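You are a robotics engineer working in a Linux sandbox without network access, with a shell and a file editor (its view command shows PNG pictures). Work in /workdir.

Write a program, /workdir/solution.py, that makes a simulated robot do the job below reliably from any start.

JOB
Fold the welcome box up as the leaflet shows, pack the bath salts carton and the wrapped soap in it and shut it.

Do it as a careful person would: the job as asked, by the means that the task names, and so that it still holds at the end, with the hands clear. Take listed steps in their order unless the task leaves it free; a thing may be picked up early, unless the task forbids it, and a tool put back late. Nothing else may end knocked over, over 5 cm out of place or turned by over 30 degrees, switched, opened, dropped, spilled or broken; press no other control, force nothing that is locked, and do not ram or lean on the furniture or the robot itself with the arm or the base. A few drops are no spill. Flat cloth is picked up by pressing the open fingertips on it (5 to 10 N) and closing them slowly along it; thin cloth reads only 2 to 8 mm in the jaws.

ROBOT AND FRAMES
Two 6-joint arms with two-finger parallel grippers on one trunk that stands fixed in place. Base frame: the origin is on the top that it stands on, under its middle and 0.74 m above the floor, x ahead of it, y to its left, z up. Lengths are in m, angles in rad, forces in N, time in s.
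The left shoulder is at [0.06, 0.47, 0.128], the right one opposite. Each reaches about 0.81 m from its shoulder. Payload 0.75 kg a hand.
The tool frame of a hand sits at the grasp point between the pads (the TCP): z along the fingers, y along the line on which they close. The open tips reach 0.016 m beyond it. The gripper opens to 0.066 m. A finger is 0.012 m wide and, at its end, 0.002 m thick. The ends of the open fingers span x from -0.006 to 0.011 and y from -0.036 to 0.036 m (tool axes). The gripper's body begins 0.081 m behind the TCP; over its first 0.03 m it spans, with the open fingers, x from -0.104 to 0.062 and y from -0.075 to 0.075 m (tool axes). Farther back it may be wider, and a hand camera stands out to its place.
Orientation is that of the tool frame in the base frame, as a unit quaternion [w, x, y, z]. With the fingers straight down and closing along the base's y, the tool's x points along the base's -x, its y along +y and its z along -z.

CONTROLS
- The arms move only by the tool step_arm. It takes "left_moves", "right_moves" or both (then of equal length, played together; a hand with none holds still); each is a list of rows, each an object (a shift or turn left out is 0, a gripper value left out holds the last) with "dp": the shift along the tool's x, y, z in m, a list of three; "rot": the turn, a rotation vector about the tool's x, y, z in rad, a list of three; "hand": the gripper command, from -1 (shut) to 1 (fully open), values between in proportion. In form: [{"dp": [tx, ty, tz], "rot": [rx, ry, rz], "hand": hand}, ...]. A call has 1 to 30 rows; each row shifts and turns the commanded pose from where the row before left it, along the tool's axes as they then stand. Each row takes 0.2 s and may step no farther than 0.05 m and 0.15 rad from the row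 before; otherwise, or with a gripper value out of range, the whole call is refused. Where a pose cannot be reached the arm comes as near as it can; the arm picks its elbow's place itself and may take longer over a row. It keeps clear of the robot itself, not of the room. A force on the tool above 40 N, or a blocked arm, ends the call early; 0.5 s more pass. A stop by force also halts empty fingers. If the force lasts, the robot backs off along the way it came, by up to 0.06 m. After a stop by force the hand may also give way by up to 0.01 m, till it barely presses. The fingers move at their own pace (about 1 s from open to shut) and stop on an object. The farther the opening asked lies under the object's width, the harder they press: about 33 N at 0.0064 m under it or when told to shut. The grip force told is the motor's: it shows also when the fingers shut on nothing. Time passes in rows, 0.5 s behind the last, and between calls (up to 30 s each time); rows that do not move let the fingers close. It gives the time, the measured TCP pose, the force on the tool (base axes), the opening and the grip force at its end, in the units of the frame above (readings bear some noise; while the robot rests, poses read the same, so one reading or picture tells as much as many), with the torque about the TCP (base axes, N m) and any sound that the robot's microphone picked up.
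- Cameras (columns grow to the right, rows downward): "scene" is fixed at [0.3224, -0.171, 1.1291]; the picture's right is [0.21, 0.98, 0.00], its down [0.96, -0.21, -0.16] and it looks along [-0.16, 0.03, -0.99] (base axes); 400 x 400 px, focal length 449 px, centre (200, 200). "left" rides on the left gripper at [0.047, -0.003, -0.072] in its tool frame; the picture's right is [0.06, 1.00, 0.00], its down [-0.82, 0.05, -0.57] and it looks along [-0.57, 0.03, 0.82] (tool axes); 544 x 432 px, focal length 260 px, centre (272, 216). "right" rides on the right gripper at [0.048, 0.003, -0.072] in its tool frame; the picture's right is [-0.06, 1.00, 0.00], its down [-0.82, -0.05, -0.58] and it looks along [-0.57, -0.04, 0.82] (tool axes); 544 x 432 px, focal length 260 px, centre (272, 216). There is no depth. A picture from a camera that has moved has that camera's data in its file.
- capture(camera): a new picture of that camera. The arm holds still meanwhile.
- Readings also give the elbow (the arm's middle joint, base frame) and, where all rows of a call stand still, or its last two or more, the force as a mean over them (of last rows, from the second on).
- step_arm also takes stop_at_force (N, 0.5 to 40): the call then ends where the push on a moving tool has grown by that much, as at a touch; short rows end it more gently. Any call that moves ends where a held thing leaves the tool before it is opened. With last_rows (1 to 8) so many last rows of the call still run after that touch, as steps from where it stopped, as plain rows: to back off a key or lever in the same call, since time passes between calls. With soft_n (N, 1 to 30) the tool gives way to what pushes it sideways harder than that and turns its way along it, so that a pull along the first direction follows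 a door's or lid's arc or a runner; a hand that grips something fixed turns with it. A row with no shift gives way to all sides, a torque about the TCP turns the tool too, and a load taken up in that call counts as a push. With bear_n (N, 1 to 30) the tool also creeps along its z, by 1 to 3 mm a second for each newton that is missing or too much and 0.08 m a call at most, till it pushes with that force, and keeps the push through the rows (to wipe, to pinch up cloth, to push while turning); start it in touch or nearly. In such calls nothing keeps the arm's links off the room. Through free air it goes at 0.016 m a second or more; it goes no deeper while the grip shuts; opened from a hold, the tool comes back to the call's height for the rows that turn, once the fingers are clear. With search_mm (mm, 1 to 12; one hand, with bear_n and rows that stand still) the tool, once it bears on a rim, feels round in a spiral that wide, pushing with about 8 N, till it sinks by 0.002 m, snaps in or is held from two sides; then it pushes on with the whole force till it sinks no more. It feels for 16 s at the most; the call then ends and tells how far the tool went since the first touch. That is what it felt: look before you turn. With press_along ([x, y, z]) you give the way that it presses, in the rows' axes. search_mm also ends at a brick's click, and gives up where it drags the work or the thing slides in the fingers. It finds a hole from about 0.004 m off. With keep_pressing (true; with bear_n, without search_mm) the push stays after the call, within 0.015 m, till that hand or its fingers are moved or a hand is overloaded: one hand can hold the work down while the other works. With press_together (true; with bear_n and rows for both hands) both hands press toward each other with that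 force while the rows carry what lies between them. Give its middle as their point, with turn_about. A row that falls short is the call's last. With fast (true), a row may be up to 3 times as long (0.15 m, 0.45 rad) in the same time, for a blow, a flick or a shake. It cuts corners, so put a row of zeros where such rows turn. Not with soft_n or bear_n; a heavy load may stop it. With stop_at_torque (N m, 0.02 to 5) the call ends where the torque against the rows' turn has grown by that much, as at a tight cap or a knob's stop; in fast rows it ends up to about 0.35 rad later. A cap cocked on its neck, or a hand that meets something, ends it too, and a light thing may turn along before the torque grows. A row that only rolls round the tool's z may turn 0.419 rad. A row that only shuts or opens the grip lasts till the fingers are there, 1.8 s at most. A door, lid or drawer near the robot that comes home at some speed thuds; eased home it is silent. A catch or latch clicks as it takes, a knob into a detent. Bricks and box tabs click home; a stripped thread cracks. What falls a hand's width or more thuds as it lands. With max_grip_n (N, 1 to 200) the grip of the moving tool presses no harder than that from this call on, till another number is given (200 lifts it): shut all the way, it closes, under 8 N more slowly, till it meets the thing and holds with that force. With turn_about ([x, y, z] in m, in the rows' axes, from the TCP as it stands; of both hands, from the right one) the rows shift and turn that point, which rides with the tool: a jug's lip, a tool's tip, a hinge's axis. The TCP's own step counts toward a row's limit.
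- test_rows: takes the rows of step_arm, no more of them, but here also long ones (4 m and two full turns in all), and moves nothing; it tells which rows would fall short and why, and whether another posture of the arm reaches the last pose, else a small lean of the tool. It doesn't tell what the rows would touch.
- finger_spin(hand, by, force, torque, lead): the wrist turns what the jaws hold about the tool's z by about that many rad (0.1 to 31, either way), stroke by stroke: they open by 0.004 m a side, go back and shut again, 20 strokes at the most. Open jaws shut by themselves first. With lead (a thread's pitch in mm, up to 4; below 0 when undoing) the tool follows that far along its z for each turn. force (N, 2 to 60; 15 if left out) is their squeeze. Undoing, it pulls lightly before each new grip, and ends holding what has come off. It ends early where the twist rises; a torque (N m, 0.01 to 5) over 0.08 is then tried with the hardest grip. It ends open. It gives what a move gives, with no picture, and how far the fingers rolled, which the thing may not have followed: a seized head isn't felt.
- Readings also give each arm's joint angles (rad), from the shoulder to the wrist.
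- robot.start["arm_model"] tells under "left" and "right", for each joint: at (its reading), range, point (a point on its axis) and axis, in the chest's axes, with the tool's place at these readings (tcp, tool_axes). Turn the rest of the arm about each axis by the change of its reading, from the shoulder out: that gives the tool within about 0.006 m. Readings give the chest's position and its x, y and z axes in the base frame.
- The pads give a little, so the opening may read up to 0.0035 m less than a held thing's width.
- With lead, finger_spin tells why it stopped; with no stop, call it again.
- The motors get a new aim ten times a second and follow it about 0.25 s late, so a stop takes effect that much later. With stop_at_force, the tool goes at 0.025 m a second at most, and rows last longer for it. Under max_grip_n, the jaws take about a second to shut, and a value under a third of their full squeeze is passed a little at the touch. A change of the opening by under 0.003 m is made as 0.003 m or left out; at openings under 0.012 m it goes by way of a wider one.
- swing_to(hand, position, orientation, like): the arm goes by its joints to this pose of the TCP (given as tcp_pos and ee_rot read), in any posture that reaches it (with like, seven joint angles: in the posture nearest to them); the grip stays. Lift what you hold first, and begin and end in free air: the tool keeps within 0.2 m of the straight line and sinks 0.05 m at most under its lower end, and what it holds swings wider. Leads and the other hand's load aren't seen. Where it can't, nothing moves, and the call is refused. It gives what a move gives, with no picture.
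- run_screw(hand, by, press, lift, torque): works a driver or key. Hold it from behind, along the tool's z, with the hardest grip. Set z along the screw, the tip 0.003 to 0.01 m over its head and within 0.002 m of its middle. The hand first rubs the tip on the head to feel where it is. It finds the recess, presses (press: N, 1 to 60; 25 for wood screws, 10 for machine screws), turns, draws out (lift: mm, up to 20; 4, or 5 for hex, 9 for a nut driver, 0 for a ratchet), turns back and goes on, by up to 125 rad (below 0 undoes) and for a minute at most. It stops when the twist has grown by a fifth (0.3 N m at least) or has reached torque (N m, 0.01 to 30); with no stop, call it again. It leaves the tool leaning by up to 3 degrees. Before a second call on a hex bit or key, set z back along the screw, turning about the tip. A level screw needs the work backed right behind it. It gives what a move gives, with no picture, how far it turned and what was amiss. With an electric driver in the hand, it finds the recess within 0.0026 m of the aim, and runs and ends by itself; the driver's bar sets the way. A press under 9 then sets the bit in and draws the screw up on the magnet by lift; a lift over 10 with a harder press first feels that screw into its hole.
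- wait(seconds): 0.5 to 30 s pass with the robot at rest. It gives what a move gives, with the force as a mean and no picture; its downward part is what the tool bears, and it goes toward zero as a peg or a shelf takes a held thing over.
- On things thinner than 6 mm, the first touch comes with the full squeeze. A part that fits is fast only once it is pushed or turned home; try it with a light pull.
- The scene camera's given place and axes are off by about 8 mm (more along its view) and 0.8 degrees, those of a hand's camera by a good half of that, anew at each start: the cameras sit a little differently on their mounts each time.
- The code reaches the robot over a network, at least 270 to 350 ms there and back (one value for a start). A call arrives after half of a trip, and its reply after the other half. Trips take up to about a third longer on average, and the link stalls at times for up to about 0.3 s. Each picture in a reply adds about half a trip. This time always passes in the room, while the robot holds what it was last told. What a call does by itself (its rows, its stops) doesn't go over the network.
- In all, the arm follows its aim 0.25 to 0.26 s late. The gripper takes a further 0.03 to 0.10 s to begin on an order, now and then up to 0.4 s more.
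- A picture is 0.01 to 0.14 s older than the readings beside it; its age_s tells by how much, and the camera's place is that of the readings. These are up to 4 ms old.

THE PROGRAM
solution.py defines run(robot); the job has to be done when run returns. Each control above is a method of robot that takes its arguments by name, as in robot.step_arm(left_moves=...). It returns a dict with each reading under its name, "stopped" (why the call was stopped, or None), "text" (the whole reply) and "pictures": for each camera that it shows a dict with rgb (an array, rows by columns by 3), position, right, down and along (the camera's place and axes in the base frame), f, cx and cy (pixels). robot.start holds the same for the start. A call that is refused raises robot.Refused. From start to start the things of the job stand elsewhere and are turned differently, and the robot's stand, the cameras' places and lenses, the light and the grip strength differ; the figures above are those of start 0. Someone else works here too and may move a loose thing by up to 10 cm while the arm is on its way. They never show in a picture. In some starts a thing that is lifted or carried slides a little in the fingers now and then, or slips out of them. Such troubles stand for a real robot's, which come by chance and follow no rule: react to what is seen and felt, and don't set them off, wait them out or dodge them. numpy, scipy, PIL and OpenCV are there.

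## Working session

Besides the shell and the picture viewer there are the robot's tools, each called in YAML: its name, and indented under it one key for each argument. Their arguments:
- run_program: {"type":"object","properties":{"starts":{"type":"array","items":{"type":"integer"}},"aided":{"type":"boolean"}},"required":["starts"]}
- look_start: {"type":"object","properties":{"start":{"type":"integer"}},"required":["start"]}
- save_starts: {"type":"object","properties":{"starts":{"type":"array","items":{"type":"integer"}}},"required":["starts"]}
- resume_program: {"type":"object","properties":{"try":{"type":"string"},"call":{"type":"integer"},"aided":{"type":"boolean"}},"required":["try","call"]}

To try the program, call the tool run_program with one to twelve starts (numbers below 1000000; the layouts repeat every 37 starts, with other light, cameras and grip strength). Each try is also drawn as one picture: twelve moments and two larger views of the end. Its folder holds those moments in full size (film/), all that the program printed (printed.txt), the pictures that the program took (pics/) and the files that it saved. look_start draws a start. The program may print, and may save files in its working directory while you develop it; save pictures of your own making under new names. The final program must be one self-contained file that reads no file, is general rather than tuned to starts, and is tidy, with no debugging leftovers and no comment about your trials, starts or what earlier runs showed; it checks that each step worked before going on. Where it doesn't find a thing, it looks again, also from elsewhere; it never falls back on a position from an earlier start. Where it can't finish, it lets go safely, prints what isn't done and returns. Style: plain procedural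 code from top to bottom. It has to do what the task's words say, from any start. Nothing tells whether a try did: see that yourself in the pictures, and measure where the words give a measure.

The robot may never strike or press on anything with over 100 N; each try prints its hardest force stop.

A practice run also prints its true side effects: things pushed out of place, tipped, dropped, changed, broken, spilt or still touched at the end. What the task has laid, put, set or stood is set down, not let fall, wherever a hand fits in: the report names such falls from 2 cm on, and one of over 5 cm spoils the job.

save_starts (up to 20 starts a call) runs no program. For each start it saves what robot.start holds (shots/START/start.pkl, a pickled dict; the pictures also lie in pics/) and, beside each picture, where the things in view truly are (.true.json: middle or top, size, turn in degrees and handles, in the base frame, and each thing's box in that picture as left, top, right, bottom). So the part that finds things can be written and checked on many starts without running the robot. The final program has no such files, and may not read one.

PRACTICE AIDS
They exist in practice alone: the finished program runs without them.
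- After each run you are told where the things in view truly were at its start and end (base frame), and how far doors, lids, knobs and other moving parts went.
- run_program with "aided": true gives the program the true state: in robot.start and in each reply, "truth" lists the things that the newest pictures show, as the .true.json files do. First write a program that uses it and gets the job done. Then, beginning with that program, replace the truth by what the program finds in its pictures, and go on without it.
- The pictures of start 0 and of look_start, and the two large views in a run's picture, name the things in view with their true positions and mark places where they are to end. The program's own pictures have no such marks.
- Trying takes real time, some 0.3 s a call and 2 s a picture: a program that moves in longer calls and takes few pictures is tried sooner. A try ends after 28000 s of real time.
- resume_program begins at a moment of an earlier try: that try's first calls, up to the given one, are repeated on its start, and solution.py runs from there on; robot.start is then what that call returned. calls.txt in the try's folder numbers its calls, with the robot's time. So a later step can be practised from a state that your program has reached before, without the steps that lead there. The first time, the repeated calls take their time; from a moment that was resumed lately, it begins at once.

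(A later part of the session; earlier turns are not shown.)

View /workdir/v/a.png

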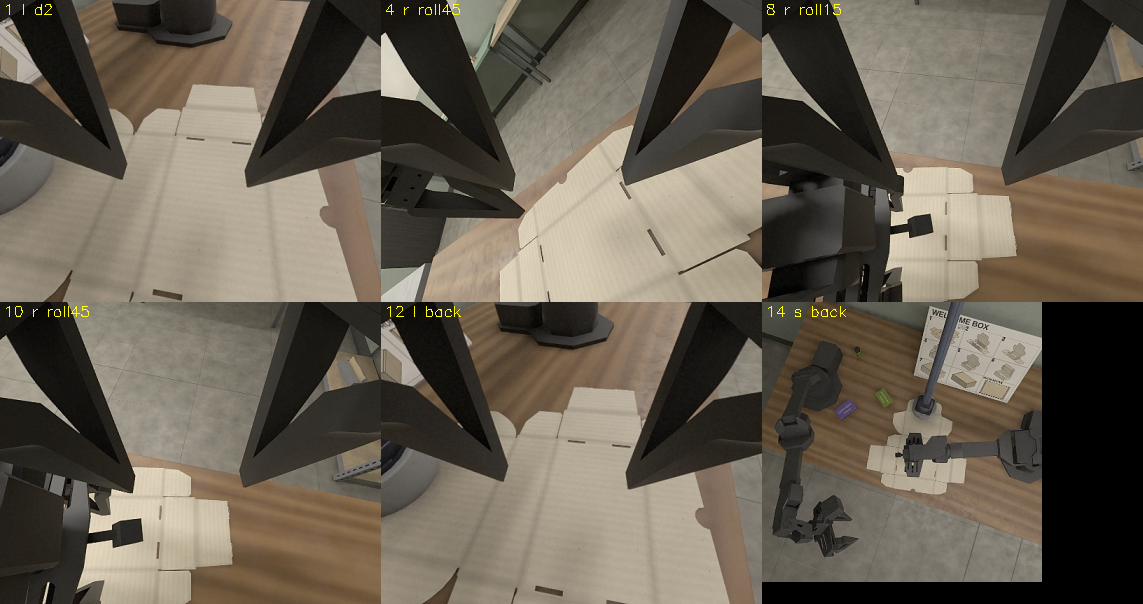

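```bash
cd /workdir && ls -la . exp src runs && cat mk0.sh
```

```text
.:
total 1788
drwxr-xr-x  9 agent agent    4096 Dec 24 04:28 .
drwxr-xr-x 22 root  root     4096 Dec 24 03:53 ..
-rw-r--r--  1 agent agent 1689699 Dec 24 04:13 cal1.pkl
-rw-r--r--  1 agent agent    1137 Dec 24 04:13 cal1.py
-rw-r--r--  1 agent agent   34678 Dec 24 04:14 cal2.pkl
-rw-r--r--  1 agent agent    2658 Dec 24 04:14 cal2.py
-rw-r--r--  1 agent agent    1635 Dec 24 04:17 cal3.py
-rw-r--r--  1 agent agent    1487 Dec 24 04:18 cal4.py
drwxr-xr-x  2 agent agent    4096 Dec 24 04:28 exp
-rw-r--r--  1 agent agent     630 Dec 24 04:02 kinfit.py
-rwxr-xr-x  1 agent agent      58 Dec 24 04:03 mk0.sh
drwxr-xr-x  2 agent agent    4096 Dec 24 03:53 pics
-rw-r--r--  1 agent agent    1666 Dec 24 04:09 rect0.py
-rw-r--r--  1 agent agent    1256 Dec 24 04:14 rect1.py
drwxr-xr-x 14 agent agent    4096 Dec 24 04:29 runs
drwxr-xr-x 42 agent agent    4096 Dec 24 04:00 shots
-rw-r--r--  1 agent agent    1044 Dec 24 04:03 show.py
-rw-r--r--  1 agent agent   16257 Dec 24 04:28 solution.py
drwxr-xr-x  2 agent agent    4096 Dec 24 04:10 src
drwxr-xr-x  3 agent agent    4096 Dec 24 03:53 start0
-rw-r--r--  1 agent agent     833 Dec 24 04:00 tab.py
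-rw-r--r--  1 agent agent     969 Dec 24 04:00 tab2.py
drwxr-xr-x  2 agent agent    4096 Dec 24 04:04 v

exp:
total 60
drwxr-xr-x 2 agent agent 4096 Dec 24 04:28 .
drwxr-xr-x 9 agent agent 4096 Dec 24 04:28 ..
-rw-r--r-- 1 agent agent 3582 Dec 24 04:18 dev0.py
-rw-r--r-- 1 agent agent 2356 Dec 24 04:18 dev1.py
-rw-r--r-- 1 agent agent 2439 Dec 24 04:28 dev2.py
-rw-r--r-- 1 agent agent 1043 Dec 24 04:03 e1.py
-rw-r--r-- 1 agent agent 1013 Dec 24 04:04 e2.py
-rw-r--r-- 1 agent agent 1085 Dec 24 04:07 e3.py
-rw-r--r-- 1 agent agent 1004 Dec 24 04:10 e4.py
-rw-r--r-- 1 agent agent  693 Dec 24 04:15 e5.py
-rw-r--r-- 1 agent agent 1218 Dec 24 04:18 e6.py
-rw-r--r-- 1 agent agent 1375 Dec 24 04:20 e7.py
-rw-r--r-- 1 agent agent 2064 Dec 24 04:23 e8.py
-rw-r--r-- 1 agent agent  464 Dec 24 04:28 e9.py
-rw-r--r-- 1 agent agent 3229 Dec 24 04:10 flatfit.py

runs:
total 56
drwxr-xr-x 14 agent agent 4096 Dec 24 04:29 .
drwxr-xr-x  9 agent agent 4096 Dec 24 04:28 ..
drwxr-xr-x  3 agent agent 4096 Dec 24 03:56 002_start1
drwxr-xr-x  4 agent agent 4096 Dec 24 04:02 004_start12
drwxr-xr-x  4 agent agent 4096 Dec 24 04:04 005_start12
drwxr-xr-x  4 agent agent 4096 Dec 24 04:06 006_start12
drwxr-xr-x  4 agent agent 4096 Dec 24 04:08 007_start12
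drwxr-xr-x  4 agent agent 4096 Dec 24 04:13 008_start12
drwxr-xr-x  4 agent agent 4096 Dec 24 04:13 008_start17
drwxr-xr-x  4 agent agent 4096 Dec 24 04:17 009_start0
drwxr-xr-x  4 agent agent 4096 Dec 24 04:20 010_start12
drwxr-xr-x  4 agent agent 4096 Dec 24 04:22 011_start12
drwxr-xr-x  4 agent agent 4096 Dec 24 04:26 012_start12
drwxr-xr-x  4 agent agent 4096 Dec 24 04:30 013_start12

src:
total 16
drwxr-xr-x 2 agent agent 4096 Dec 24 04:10 .
drwxr-xr-x 9 agent agent 4096 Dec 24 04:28 ..
-rw-r--r-- 1 agent agent 3577 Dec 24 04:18 kin.py
-rw-r--r-- 1 agent agent 3839 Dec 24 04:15 model.py
#!/bin/bash
cat src/kin.py exp/dev0.py "$@" > solution.py
```

```bash
cd /workdir && cat src/kin.py src/model.py
```

```text
import numpy as np
import cv2
from scipy.spatial.transform import Rotation

HANDS = ("left", "right")
EX, EY, EZ = np.eye(3)
SHOULDER = {"left": np.array([0.06, 0.47, 0.128]), "right": np.array([0.06, -0.47, 0.128])}
JOINT_SIGNS = {"left": np.array([-1, 1, 1, -1, 1, -1]), "right": np.ones(6)}
UPPER_ARM, FOREARM, WRIST_TO_TCP = np.array([0.05955, 0, 0.3]), 0.3, 0.1998
JOINT_RANGE = np.array([[-3.05, 3.05], [-1.81, 1.22], [0.035, 3.1], [-3.05, 3.05], [-1.83, 2.19], [-3.05, 3.05]])
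FULL_GAP = 0.066


def rot(v):
    return cv2.Rodrigues(np.asarray(v, float))[0]


def rotvec(R):
    return Rotation.from_matrix(R).as_rotvec()


def unit(v):
    v = np.asarray(v, float)
    return v / np.linalg.norm(v)


def frame(R=np.eye(3), p=(0, 0, 0)):
    T = np.eye(4)
    T[:3, :3], T[:3, 3] = R, p
    return T


def inv(T):
    return frame(T[:3, :3].T, -T[:3, :3].T @ T[:3, 3])


def apply(T, points):
    return np.asarray(points, float) @ T[:3, :3].T + T[:3, 3]


def turn_about(point, axis, angle):
    R = rot(np.asarray(axis, float) * angle)
    return frame(R, point - R @ point)


def read_pose(reply, hand):
    w, x, y, z = reply[hand + "_ee_rot"]
    return frame(Rotation.from_quat([x, y, z, w]).as_matrix(), reply[hand + "_tcp_pos"])


def read_joints(reply, hand):
    return np.delete(reply[hand + "_joint angles"], 2) * JOINT_SIGNS[hand]


def rz(a):
    c, s = np.cos(a), np.sin(a)
    return np.array([[c, -s, 0], [s, c, 0], [0, 0, 1.0]])


def ry(a):
    c, s = np.cos(a), np.sin(a)
    return np.array([[c, 0, s], [0, 1.0, 0], [-s, 0, c]])


def forward(hand, q):
    R = rz(q[0]) @ ry(q[1])
    p = SHOULDER[hand] + R @ UPPER_ARM
    R = R @ ry(q[2])
    p = p + R[:, 2] * FOREARM
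    R = R @ rz(q[3]) @ ry(q[4]) @ rz(q[5])
    return frame(R, p + R[:, 2] * WRIST_TO_TCP)


def wrap(a):
    return (a + np.pi) % (2 * np.pi) - np.pi


def inverse(hand, T, near=None):
    """Joint angles for a tool pose, in the wrist posture closest to `near`."""
    w = T[:3, 3] - T[:3, 2] * WRIST_TO_TCP - SHOULDER[hand]
    upper, bend = np.linalg.norm(UPPER_ARM), np.arctan2(UPPER_ARM[0], UPPER_ARM[2])
    waist = np.arctan2(w[1], w[0])
    elbow = np.arccos(np.clip((w @ w - upper ** 2 - FOREARM ** 2) / (2 * upper * FOREARM), -1, 1))
    shoulder = np.arctan2(np.hypot(w[0], w[1]), w[2]) - np.arctan2(FOREARM * np.sin(elbow), upper + FOREARM * np.cos(elbow))
    M = (rz(waist) @ ry(shoulder + elbow)).T @ T[:3, :3]
    roll, pitch = np.arctan2(M[1, 2], M[0, 2]), np.arccos(np.clip(M[2, 2], -1, 1))
    if near is not None and abs(wrap(roll - near[3])) > np.pi / 2:
        roll, pitch = wrap(roll + np.pi), -pitch
    N = (rz(roll) @ ry(pitch)).T @ M
    return np.array([waist, shoulder - bend, elbow + bend, roll, pitch, np.arctan2(N[1, 0], N[0, 0])])


def arm_statics(hand, q):
    """The joints' axes and places, and the torque of the arm's own weight about each."""
    waist = rz(q[0])
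    upper = waist @ ry(q[1])
    fore = upper @ ry(q[2])
    rolled = fore @ rz(q[3])
    tool_z = (rolled @ ry(q[4]))[:, 2]
    elbow = upper @ UPPER_ARM
    wrist = elbow + fore[:, 2] * FOREARM
    axes = np.array([EZ, waist[:, 1], waist[:, 1], fore[:, 2], rolled[:, 1], tool_z])
    places = np.array([0 * elbow, 0 * elbow, elbow, wrist, wrist, wrist])
    links = ((2, 0.8, 0.75 * elbow), (3, 1.1, elbow + 0.15 * fore[:, 2]), (5, 1.0, wrist + 0.09 * tool_z))
    torque = np.zeros(6)
    for joints, mass, centre in links:
        torque[:joints] += -9.81 * mass * np.cross(axes[:joints], centre - places[:joints])[:, 2]
    return axes, places + SHOULDER[hand], torque


# ---------------------------------------------------------------- the box
# Box frame: origin under the middle of the floor, x along its length, y toward the lid, z up.

CARD = 0.0016


def make_panels():
    """Each panel: name, parent, a point and the axis of its crease, its outline on the flat blank."""
    def mirrored(half):
        return half + [(-x, y) for x, y in half[::-1]]
    notch = [(10.5 * np.sin(a), -112.8 + 10.5 * np.cos(a)) for a in np.radians([12, 38, 64, 90])]
    corner = [(52 + 22 * np.cos(a), 252 + 22 * np.sin(a)) for a in np.radians([0, 22, 45, 68, 90])]
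    ear = [(83.3, 58.2), (131.5, 58.2), (135.4, 62.2), (135.4, 95.7), (110.3, 109.9), (83.3, 111.5)]
    wing = [(77.5, 115.4), (85, 116.8), (95, 121.4), (105, 130.3), (115, 143.5), (126.7, 162), (126.7, 201.3),
            (77.5, 218.2)]
    table = [("floor", None, (0, 0), EX, mirrored([(85.7, -56), (85.7, 56)])),
             ("front", "floor", (0, -56), -EX, mirrored(notch + [(83.3, -112.8), (83.3, -56)])),
             ("back", "floor", (0, 56), EX, mirrored([(83.3, 56), (83.3, 112.8)])),
             ("lid", "back", (0, 112.8), EX, mirrored([(77.5, 112.8), (77.5, 222.6)])),
             ("tuck", "lid", (0, 222.6), EX, mirrored([(74, 222.6)] + corner))]
    for s, side in ((1, "+"), (-1, "-")):
        for name, parent, x, outline in (
                ("front ear", "front", 83.3, [(x, -y) for x, y in ear[::-1]]),
                ("back ear", "back", 83.3, ear),
                ("wing", "lid", 77.5, wing),
                ("outer", "floor", 85.7, [(85.7, -56.8), (142.8, -56.8), (142.8, 56.8), (85.7, 56.8)]),
                ("rim", "outer" + side, 142.8, [(142.8, -54), (147.6, -54), (147.6, 54), (142.8, 54)]),
                ("inner", "rim" + side, 147.6, [(147.6, -53.5), (203.3, -51), (203.3, 51), (147.6, 53.5)])):
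            table.append((name + side, parent, (s * x, 0), -s * EY, [(s * x, y) for x, y in outline[::s]]))
    return {name: {"parent": parent, "pivot": np.array([x / 1000, y / 1000, CARD / 2]), "axis": axis,
                   "outline": np.array(outline) / 1000} for name, parent, (x, y), axis, outline in table}


def inside(outline, points):
    a, b = outline, np.roll(outline, -1, 0)
    x, y = points[:, :1], points[:, 1:2]
    crossed = (a[:, 1] > y) != (b[:, 1] > y)
    at = a[:, 0] + (y - a[:, 1]) * (b[:, 0] - a[:, 0]) / (b[:, 1] - a[:, 1] + 1e-12)
    return (crossed & (x < at)).sum(1) % 2 == 1


def make_edges():
    """Points along the panels' outlines and the floor's slots: panel, place, direction, cut or creased."""
    loops = [(k, panel["outline"]) for k, panel in enumerate(PANELS.values())]
    slot = np.array([(-1.8, -12), (-1.8, 12), (1.8, 12), (1.8, -12)])
    slots = [(0, (slot + (x, y)) / 1000) for x in (-81.3, 81.3) for y in (-29.7, 29.7)]
    rows = []
    for k, outline in loops + slots:
        for a, b in zip(outline, np.roll(outline, -1, 0)):
            count = max(1, round(np.linalg.norm(b - a) / 0.004))
            rows += [(k, *(a + (b - a) * (i + 0.5) / count), CARD / 2, *unit(b - a), 0) for i in range(count)]
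    rows = np.array(rows)
    panel, place, along = rows[:, 0].astype(int), rows[:, 1:4], rows[:, 4:]
    beyond = place + 0.0004 * np.cross(along, EZ)
    creased = np.any([inside(outline, beyond) & (panel != k) for k, outline in loops], 0)
    return {"panel": panel, "place": place, "along": along, "creased": creased}


PANELS = make_panels()
NAMES = list(PANELS)
EDGES = make_edges()


def panel_frames(angles):
    """Where each panel is carried from its place on the flat blank, for fold angles in degrees."""
    frames = {"floor": np.eye(4)}
    for name in NAMES[1:]:
        panel = PANELS[name]
        frames[name] = frames[panel["parent"]] @ turn_about(panel["pivot"], panel["axis"], np.radians(angles.get(name, 0)))
    return frames
```

```bash
cd /workdir && cat exp/dev0.py exp/dev1.py exp/dev2.py exp/e9.py
```

```text
import pickle,time
np.set_printoptions(precision=4,suppress=True,linewidth=200)
LOG=[];S={}
def log(*a):
    with open('log.txt','a') as f: print(*a,file=f)
def begin(robot):
    S['robot']=robot; r=robot.start
    if 'left_tcp_pos' not in r: r=robot.wait(seconds=0.5)
    S['r']=r; S['cmd']={h:read_pose(r,h) for h in HANDS}; S['truth']={}; S['n']=0
    S['gap']={h:r[h+'_finger_gap'] for h in HANDS}
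    open('log.txt','w').close()
    note(robot.start)
def note(r):
    for t in r.get('truth',[]) or []: S['truth'][t['name'].replace('welcome box ','')]=t
def box():
    b=S['truth']['welcome box']; return frame(rz(np.radians(b['yaw'])),[b['centre'][0],b['centre'][1],0])
def line(A,B,step=0.03,ang=0.12,n=None):
    rv=rotvec(A[:3,:3].T@B[:3,:3])
    n=n or max(1,int(np.ceil(max(np.linalg.norm(B[:3,3]-A[:3,3])/step,np.linalg.norm(rv)/ang))))
    return [frame(A[:3,:3]@rot(rv*k/n),A[:3,3]+(B[:3,3]-A[:3,3])*k/n) for k in range(1,n+1)]
def play(paths,gap={},tag='',**kw):
    for h in gap: paths.setdefault(h,[S['cmd'][h]]); S['gap'][h]=gap[h]
    n=max(len(p) for p in paths.values())
    for a in range(0,n,30):
        args={}
        for h,p in paths.items():
            rows=[]
            for k in range(a,min(n,a+30)):
                T=p[min(k,len(p)-1)];D=inv(S['cmd'][h])@T;D=frame(rot(rotvec(D[:3,:3]).round(3)),D[:3,3].round(4));S["cmd"][h]=S["cmd"][h]@D
                rows.append({'dp':D[:3,3].tolist(),'rot':rotvec(D[:3,:3]).tolist()})
            if h in gap and a==0: rows[0]['hand']=float(np.clip(2*gap[h]/FULL_GAP-1,-1,1))
            args[h+'_moves']=rows
        r=S['r']=S['robot'].step_arm(**args,**kw);S['n']+=1
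        LOG.append({'kind':'move','tag':tag,'n':S['n'],'cmd':dict(S['cmd']),'gap':dict(S['gap']),'r':{k:v for k,v in r.items() if k!='pictures'},'hands':list(paths)})
        for h in paths:
            T=read_pose(r,h)
            if tag: log(S['n'],tag,h[0],'p',(T[:3,3]*1000).round(1),'err',((T[:3,3]-S['cmd'][h][:3,3])*1000).round(1),'%.1fdeg'%np.degrees(np.linalg.norm(rotvec(T[:3,:3]@S['cmd'][h][:3,:3].T))),'F',r[h+'_contact_force'],'gap',r[h+'_finger_gap'],r[h+'_grasp_force'])
        extra=[l for l in r['text'].split('\n') if not l.startswith(('left_','right_','chest','time','left joints','right joints','stops so far'))]
        if extra: log(S['n'],'  !',extra)
        if r['stopped']:
            for h in paths: S['cmd'][h]=read_pose(r,h)
            break
    return r
def go(h,T,step=0.03,gap=None,tag='',hold=0,ang=0.12,**kw):
    return play({h:line(S['cmd'][h],T,step,ang)+[T]*hold},{} if gap is None else {h:gap},tag,**kw)
def look(cam,tag=''):
    c=S['robot'].capture(camera=cam);note(c)
    pic=c['pictures'][cam]
    LOG.append({'kind':'pic','tag':tag,'n':S['n'],'cam':cam,'pic':pic,'truth':c.get('truth'),'cmd':dict(S['cmd']),'r':{k:v for k,v in S['r'].items() if k!='pictures'}})
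    if tag: log('   pic',len([1 for l in LOG if l['kind']=='pic'])-1,tag,cam,{t['name'].replace('welcome box ',''):t['now'] for t in c.get('truth',[]) if abs(t.get('now',0))>0.6},[(t['centre'],t['yaw'],t['tilt']) for t in c.get('truth',[]) if t['name']=='welcome box'])
    return pic
def tool(tip,z,x,at=(0.0025,0,0.016)):
    z=unit(z);x=unit(np.asarray(x,float)-z*(z@x));R=np.c_[x,np.cross(z,x),z]
    return frame(R,np.asarray(tip,float)-R@at)
def run(robot):
    begin(robot)
    try: main(robot)
    finally: pickle.dump(LOG,open('log.pkl','wb'))
def lean(deg,az): # fingers point down, tips lean toward azimuth az
    a=np.radians(deg);b=np.radians(az);return np.array([np.sin(a)*np.cos(b),np.sin(a)*np.sin(b),-np.cos(a)])
STIFF=np.array([50,200,170,50,60,9.])
CAL={'left':dict(off=np.radians([-1.76,0.29,0.21,4.13,-0.9,1.13])),'right':dict(off=np.radians([-0.33,-0.05,0.13,0.56,0.01,0.89]))}
SAG=np.radians([0,0.1,0.05,0,0,0]);DEAD=np.radians([0.14,0.6,0.42,0.2,0.2,0.16])
raw_play=play
def sync():
    S['aim']={};S['s']={};S['F']={};S['trim']={}
    for h in HANDS:
        T=read_pose(S['r'],h);x,y,z,w=Rotation.from_matrix(T[:3,:3]).as_quat()
        S['r']=S['robot'].swing_to(hand=h,position=T[:3,3].tolist(),orientation=[w,x,y,z]);S['cmd'][h]=T;S['n']+=1
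        S['aim'][h]=true_pose(h);S['s'][h]=np.zeros(6);S['F'][h]=np.zeros(3);S['trim'][h]=np.zeros(6)
def true_q(h): return inverse(h,read_pose(S['r'],h),read_joints(S['r'],h))+CAL[h]['off']
def true_pose(h): return forward(h,true_q(h))
def play(paths,gap={},tag='',F={},at=None,**kw):
    for h in list(gap)+list(F): paths.setdefault(h,[S['aim'][h]])
    cmds={}
    for h,path in paths.items():
        prev=inverse(h,S['aim'][h],true_q(h));out=[];F0=S['F'][h];F1=np.array(F.get(h,F0),float)
        for k,T in enumerate(path):
            q=inverse(h,T,prev);S['s'][h]=np.clip(S['s'][h]+(q-prev)/0.002,-1,1);prev=q
            ax,pl,g=arm_statics(h,q);f=F0+(F1-F0)*(k+1)/len(path)
            tau=np.cross(ax,apply(T,at if at is not None else [0.0025,0,0.016])-pl)@f
            qc=q-CAL[h]['off']-SAG*g+DEAD*S['s'][h]+tau/STIFF+S['trim'][h]
            if (qc<JOINT_RANGE[:,0]).any() or (qc>JOINT_RANGE[:,1]).any() or q[2]<0.25: log('RANGE',h,tag,qc.round(2))
            out.append(forward(h,qc))
        S['aim'][h]=path[-1];S['F'][h]=F1;cmds[h]=out
    r=raw_play(cmds,gap,'',**kw)
    LOG[-1].update(aim=dict(S['aim']),s=dict(S['s']),F=dict(S['F']),tag=tag,trim=dict(S['trim']))
    for h in paths:
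        T=true_pose(h);a=at if at is not None else [0.0025,0,0.016];Bi=inv(box())
        if tag: log(S['n'],tag,h[0],'tip',(apply(Bi@T,a)*1000).round(1),'err',(Bi[:3,:3]@(apply(T,a)-apply(S['aim'][h],a))*1000).round(1),'%.1fdeg'%np.degrees(np.linalg.norm(rotvec(T[:3,:3]@S['aim'][h][:3,:3].T))),'F',(Bi[:3,:3]@r[h+'_contact_force']).round(0),'gap',round(r[h+'_finger_gap']*1000,1),r[h+'_grasp_force'])
    return r
def go(h,T,step=0.03,gap=None,tag='',hold=0,ang=0.11,F=None,**kw):
    return play({h:line(S['aim'][h],T,step,ang)+[T]*hold},{} if gap is None else {h:gap},tag,{} if F is None else {h:F},**kw)
TN={'front':'front wall','back':'back wall','lid':'lid','tuck':'tuck flap'}
for s_,n_ in (('+','right'),('-','left')):
    TN.update({'front ear'+s_:n_+' front ear','back ear'+s_:n_+' back ear','wing'+s_:n_+' lid wing','outer'+s_:n_+' outer wall','rim'+s_:n_+' wall top','inner'+s_:n_+' inner wall'})
def angles(): return {k:S['truth'][v]['now'] for k,v in TN.items() if v in S['truth']}
def see(tag,cams=('left','right')):
    seen=set()
    for c in cams: look(c);LOG[-1]['tag']=tag;seen|={t['name'].replace('welcome box ','') for t in LOG[-1]['truth']}
    b=S['truth']['welcome box']
    log('  see',len([1 for l in LOG if l['kind']=='pic'])-1,tag,{k:v for k,v in angles().items() if abs(v)>1 and TN[k] in seen},b['centre'],b['yaw'],b['tilt'])
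def home(h):
    s=1 if h=='left' else -1
    go(h,tool([0.19,s*0.24,0.15],[0,0,-1],np.array([0,s,0.])),0.04)
def drag(h,spot,Bt,xdir):
    B=box();G=lambda z:tool([spot[0],spot[1],z],-EZ,np.array(xdir,float))
    go(h,B@G(0.09),gap=0.066);go(h,B@G(0.006),0.02);go(h,B@G(0.0016),0.002,F=[0,0,-2],tag='press')
    play({h:[T@G(0.0016) for T in line(B,Bt,0.01,0.08)]},tag='dragged')
    go(h,Bt@G(0.004),0.002,F=[0,0,0]);go(h,Bt@G(0.1),0.02)
def peel(h,pivot,out,xdir,width,tilts,squeeze=0.0025,press=8,release=True):
    B=box();out=np.array(out,float)
    y=np.cross(-EZ,xdir);s=np.sign(y@out)
    def P(tilt,z,half=0.033):
        a=np.radians(tilt);zz=-EZ*np.cos(a)+out*np.sin(a)
        return B@tool(np.array([pivot[0],pivot[1],z])-0.002*out,zz,np.array(xdir,float),at=(0.0025,-s*(half+0.002),0.016))
    at=(0.0025,-s*0.033,0.016)
    go(h,P(-1.5,0.07),gap=0.066,at=at);go(h,P(-1.5,0.006),0.015,at=at);go(h,P(-1.5,0.0016),0.002,at=at)
    go(h,P(-1.5,0.0016),F=[0,0,-press],at=at,tag='press');half=width/2;at=(0.0025,-s*half,0.016)
    go(h,P(-1.5,0.0016,half),gap=width-squeeze+0.0008,hold=3,at=at,tag='shut');t0=-1.5
    for t in tilts:
        play({h:[P(a,0.0016,half) for a in np.linspace(t0,t,int((t-t0)/2.5)+2)[1:]]},at=at,tag='roll');t0=t;see('roll%d'%t,[h])
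    if release:
        go(h,P(t,0.0016),gap=0.066,hold=3,F=[0,0,0],at=at);go(h,P(t,0.0016)@frame(p=[0,0,-0.07]),0.01)
def arc(name,along,r,deg,ang=None):
    """point at radius r from a panel's crease, at fold angle deg (box frame)"""
    p=PANELS[name];out=np.cross(EZ,p['axis']);a=dict(ang or {});a[name]=deg
    pt=p['pivot']*(1-abs(p['axis']))+abs(p['axis'])*along+out*r
    return apply(panel_frames(a)[name],pt)
def main(robot):
    sync()
    home('left');home('right')
    drag('left',[0,0.02],frame(rz(np.radians(10)),[0.21,0.09,0]),[1,0.8,0]);see('d1',['left'])
    drag('left',[0,0.02],frame(rz(np.radians(-90)),[0.18,0.0,0]),[0,1,0]);home('left');see('d2')
    peel('right',[0.03,-0.053],[0,-1,0],[1,0,0],0.0598,[20,45]);home('right');see('front')
    peel('right',[0.103,0.052],[0,1,0],[1,0,0],0.0585,[5,15,30,45,55]);home('right');see('back',['left','right','scene'])
```

View /workdir/start0/pics/000_scene.png

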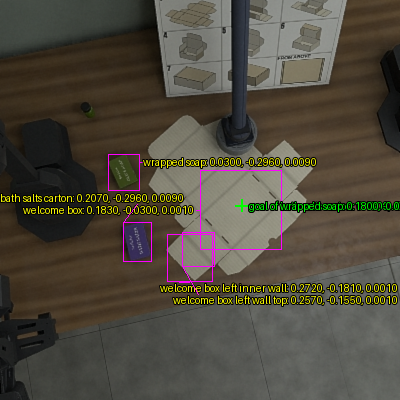

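```bash
cd /workdir && ls runs/013_start12 runs/013_start12/film && cat runs/013_start12/log.txt | head -40 && cat show.py && cat exp/flatfit.py
```

```text
runs/013_start12:
calls.txt
film
film.png
log.pkl
log.txt
pics
printed.txt
solution.py

runs/013_start12/film:
00_0s.png
01_12s.png
02_21s.png
03_39s.png
04_44s.png
05_55s.png
06_61s.png
07_77s.png
08_83s.png
09_95s.png
10_104s.png
11_106s.png
7 press l tip [ 2.4 21.9  2.3] err [2.4 1.9 0.7] 0.4deg F [ 5.  1. 10.] gap 65.5 0.0
8 dragged l tip [75.5  2.6  2.1] err [-0.6  4.7  0.5] 0.5deg F [-5. -1.  3.] gap 66.0 0.0
  see 0 d1 {} [0.228, 0.06, 0.001] 93.0 0
13 press l tip [ 1.  21.7  1.8] err [1.  1.7 0.2] 0.3deg F [ 2.  1. 11.] gap 65.5 0.1
RANGE left dragged [-1.24  0.57  1.43 -0.08  1.14 -3.08]
RANGE left dragged [-1.24  0.57  1.43 -0.08  1.14 -3.16]
14   ! ['left hand out of reach, approached as far as the arm can: row 23 (row 23: joint 6 at its end (1 is at the shoulder); short by 0.003 m and 0.087 rad)']
15   ! ['left hand out of reach, approached as far as the arm can: row 1 (row 1: joint 6 at its end (1 is at the shoulder); short by 0.002 m and 0.07 rad)']
15 dragged l tip [-52.4  28.8   2.3] err [ 6.  -2.4  0.7] 78.0deg F [1. 2. 9.] gap 65.8 0.1
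18   ! ['left hand out of reach, approached as far as the arm can: row 1 (row 1: joint 6 at its end (1 is at the shoulder); short by 0.008 m and 0.07 rad)']
  see 2 d2 {} [0.236, 0.046, 0.001] 100.0 0
RANGE right  [1.14 1.1  0.18 0.01 1.86 2.3 ]
RANGE right  [1.14 1.11 0.18 0.01 1.84 2.41]
RANGE right  [1.14 1.12 0.18 0.02 1.83 2.52]
19   ! ['right hand out of reach, approached as far as the arm can: row 16 (row 16: the arm would meet the other arm; short by 0.009 m and 0.07 rad)']
RANGE right  [1.14 1.14 0.18 0.02 1.81 2.52]
RANGE right  [1.14 1.16 0.18 0.02 1.79 2.52]
RANGE right  [1.14 1.17 0.18 0.02 1.77 2.52]
RANGE right  [1.14 1.19 0.18 0.01 1.75 2.52]
RANGE right  [1.14 1.22 0.18 0.01 1.73 2.52]
20   ! ['right hand out of reach, approached as far as the arm can: row 1 (row 1: the arm would meet the other arm; short by 0.012 m and 0.0 rad)']
RANGE right  [1.14 1.22 0.18 0.01 1.73 2.52]
RANGE right  [1.14 1.22 0.18 0.01 1.73 2.52]
RANGE right  [1.14 1.22 0.18 0.01 1.72 2.52]
RANGE right press [1.14 1.25 0.2  0.01 1.72 2.52]
22   ! ['right hand out of reach, approached as far as the arm can: row 1 (row 1: the arm would meet the other arm; short by 0.019 m and 0.035 rad)']
22 press r tip [-149.8   -4.5  107.9] err [-179.8   48.5  106.4] 78.4deg F [-31.  15.   5.] gap 66.0 0.0
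RANGE right shut [1.15 1.24 0.2  0.01 1.73 2.52]
RANGE right shut [1.15 1.24 0.2  0.01 1.73 2.52]
RANGE right shut [1.15 1.24 0.2  0.01 1.73 2.52]
RANGE right shut [1.15 1.24 0.2  0.01 1.73 2.52]
23 shut r tip [-146.6   -4.9  107.7] err [-176.6   48.1  106.2] 78.3deg F [-26.  11.   5.] gap 58.0 0.0
RANGE right roll [ 1.16  1.22  0.2  -0.03  1.7   2.53]
RANGE right roll [ 1.17  1.22  0.2  -0.06  1.68  2.54]
RANGE right roll [ 1.18  1.22  0.2  -0.1   1.66  2.55]
24 roll r tip [-121.3   23.6   96.7] err [-151.3   76.5   94.4] 76.3deg F [ 1.  2. -6.] gap 58.0 0.1
  see 3 roll20 {} [0.236, 0.046, 0.001] 100.0 0
RANGE right roll [ 1.38  0.82  1.11 -0.76  1.07  3.08]
RANGE right roll [ 1.39  0.81  1.13 -0.81  1.06 -3.16]
RANGE right roll [ 1.4   0.81  1.16 -0.86  1.05 -3.11]
import sys,pickle,glob,numpy as np,cv2
# show.py RUN cols scale idx...
d=sorted(glob.glob('runs/*'))[-1] if sys.argv[1]=='l' else glob.glob('runs/%03d_*'%int(sys.argv[1]))[0]
L=[l for l in pickle.load(open(d+'/log.pkl','rb')) if l['kind']=='pic']
cols=int(sys.argv[2]);sc=float(sys.argv[3]);idx=[]
for a in sys.argv[4:]:
    if ':' in a: idx+=list(range(len(L)))[slice(*[int(x) if x else None for x in a.split(':')])]
    else: idx.append(int(a))
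idx=idx or range(len(L));ims=[]
for i in idx:
    l=L[i];im=l['pic']['rgb']
    if im.ndim==1: im=cv2.imdecode(im,1)
    if l['cam']!='scene': im=im[::-1,::-1]
    c=np.zeros((432,544,3),np.uint8);c[:im.shape[0],:im.shape[1]]=(255*(im/255.)**0.75).astype(np.uint8)
    c=cv2.resize(c,None,fx=sc,fy=sc,interpolation=cv2.INTER_AREA if sc<1 else cv2.INTER_CUBIC)
    cv2.putText(c,f"{i} {l['cam'][0]} {l['tag']}",(3,14),0,0.5,(255,255,0),1);ims.append(c)
while len(ims)%cols: ims.append(ims[0]*0)
cv2.imwrite('v/a.png',np.vstack([np.hstack(ims[r:r+cols]) for r in range(0,len(ims),cols)])[...,::-1])
def camera_pose(p): 
    U,_,V=np.linalg.svd(np.c_[p['right'],p['down'],p['along']])
    return frame(U@V,p['position'])
def pix(p,q): return np.c_[p['cx']-0.5+p['f']*q[:,0]/q[:,2],p['cy']-0.5+p['f']*q[:,1]/q[:,2]]
def sample(im,uv):
    uv=uv.astype(np.float32);return cv2.remap(im,uv[...,0],uv[...,1],cv2.INTER_LINEAR,borderMode=cv2.BORDER_CONSTANT,borderValue=0)
_b=EDGES['place']+0.003*np.cross(EDGES['along'],EZ)
FREE=~np.any([inside(p['outline'],_b)&(EDGES['panel']!=k) for k,p in enumerate(PANELS.values())],0)&~EDGES['creased']
def flatfit(p,T,sr=0.06,st=0.01,shift=40,only=None):
    """T: camera in box frame"""
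    g=cv2.GaussianBlur(p['rgb'][...,1:].mean(2).astype(np.float32),(0,0),0.8)
    gx,gy=cv2.Sobel(g,cv2.CV_32F,1,0)/8,cv2.Sobel(g,cv2.CV_32F,0,1)/8
    rgb=cv2.GaussianBlur(p['rgb'].astype(np.float32),(0,0),1)
    top=np.percentile(g,97);dark=(rgb[...,0]<0.5*top)&(rgb[...,0]<1.3*rgb[...,2]+4)
    dark=cv2.dilate(cv2.morphologyEx(dark.astype(np.uint8),cv2.MORPH_OPEN,np.ones((7,7))),np.ones((9,9)));ok=(1-dark).astype(np.float32);ok[:3]=ok[-3:]=0;ok[:,:3]=ok[:,-3:]=0
    sel=FREE if only is None else FREE&np.isin(EDGES['panel'],[NAMES.index(n) for n in only])
    P=EDGES['place'][sel]+[0,0,CARD/2];A=EDGES['along'][sel]
    def geo(T):
        q=apply(inv(T),P);uv=pix(p,q);d=pix(p,apply(inv(T),P+1e-4*A))-uv;d/=np.linalg.norm(d,axis=1)[:,None]
        n=np.c_[-d[:,1],d[:,0]];return q,uv,n
    T0=T
    if shift:
        bx,by=[cv2.GaussianBlur(a*ok/np.maximum(np.hypot(gx,gy),top*0.06),(0,0),2.5) for a in (gx,gy)]
        best=(-1e9,)
        sh=np.array([(a,b) for a in range(-shift,shift+1,4) for b in range(-shift,shift+1,4)])
        q,uv,n=geo(T);m=(q[:,2]>0.03)&(abs(uv[:,0]-p['cx'])<p['cx']+30)&(abs(uv[:,1]-p['cy'])<p['cy']+30);q,n=q[m][::2],n[m][::2]
        for roll in np.radians(np.arange(-6,6.1,1.5)):
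            Rs=Rotation.from_rotvec(np.c_[sh/p['f'],np.full(len(sh),roll)]).as_matrix()
            u=pix(p,(q@Rs).reshape(-1,3)).reshape(len(sh),-1,2)
            sc=-(sample(bx,u)*n[:,0]+sample(by,u)*n[:,1]).sum(1)
            if sc.max()>best[0]: best=(sc.max(),Rs[sc.argmax()])
        T=T@frame(best[1])
    for rng in [14,10,7,5,3,3,2,2]:
        q,uv,n=geo(T);s=np.arange(-rng,rng+0.1,0.5);u=uv[:,None]+n[:,None]*s[:,None]
        d=-(sample(gx,u)*n[:,:1]+sample(gy,u)*n[:,1:]);k=(d*sample(ok,u)*np.exp(-0.5*(s/rng)**2)).argmax(1).clip(1,len(s)-2);i=np.arange(len(k))
        for _ in range(2): k=(k+(d[i,k+1]>d[i,k])-1*(d[i,k-1]>d[i,k])).clip(1,len(s)-2)
        a,b,c=d[i,k-1],d[i,k],d[i,k+1];e=s[k]+0.25*(a-c)/np.minimum(a-2*b+c,-1e-6)
        m=(q[:,2]>0.03)&(b>top*0.025)&(sample(ok,u)[i,k]>0.99)&(b>=a)&(b>=c)
        q,n,e,uv=q[m],n[m],e[m],uv[m]
        G=p['f']/q[:,2:]*np.c_[n,-(n*q[:,:2]).sum(1)/q[:,2]]
        J=np.c_[np.cross(G,q),-G];D=inv(T)@T0;r0=np.r_[rotvec(D[:3,:3]),D[:3,3]];W0=np.diag([sr**-2]*3+[st**-2]*3);x=np.zeros(6)
        for _ in range(4):
            w=1/(1+((e-J@x)/(rng*0.3))**2)**2;H=(J.T*w)@J/4;x=np.linalg.solve(H+W0,(J.T*w)@e/4+W0@r0)
        T=T@frame(rot(x[:3]),x[3:])
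    res=e-J@x
    return T,{'H':H,'n':int((abs(res)<1).sum()),'rms':np.sqrt(np.median(res**2))*1.48,'uv':uv,'res':res,'idx':np.nonzero(sel)[0][m],'scale':q[:,2]/p['f']}
```

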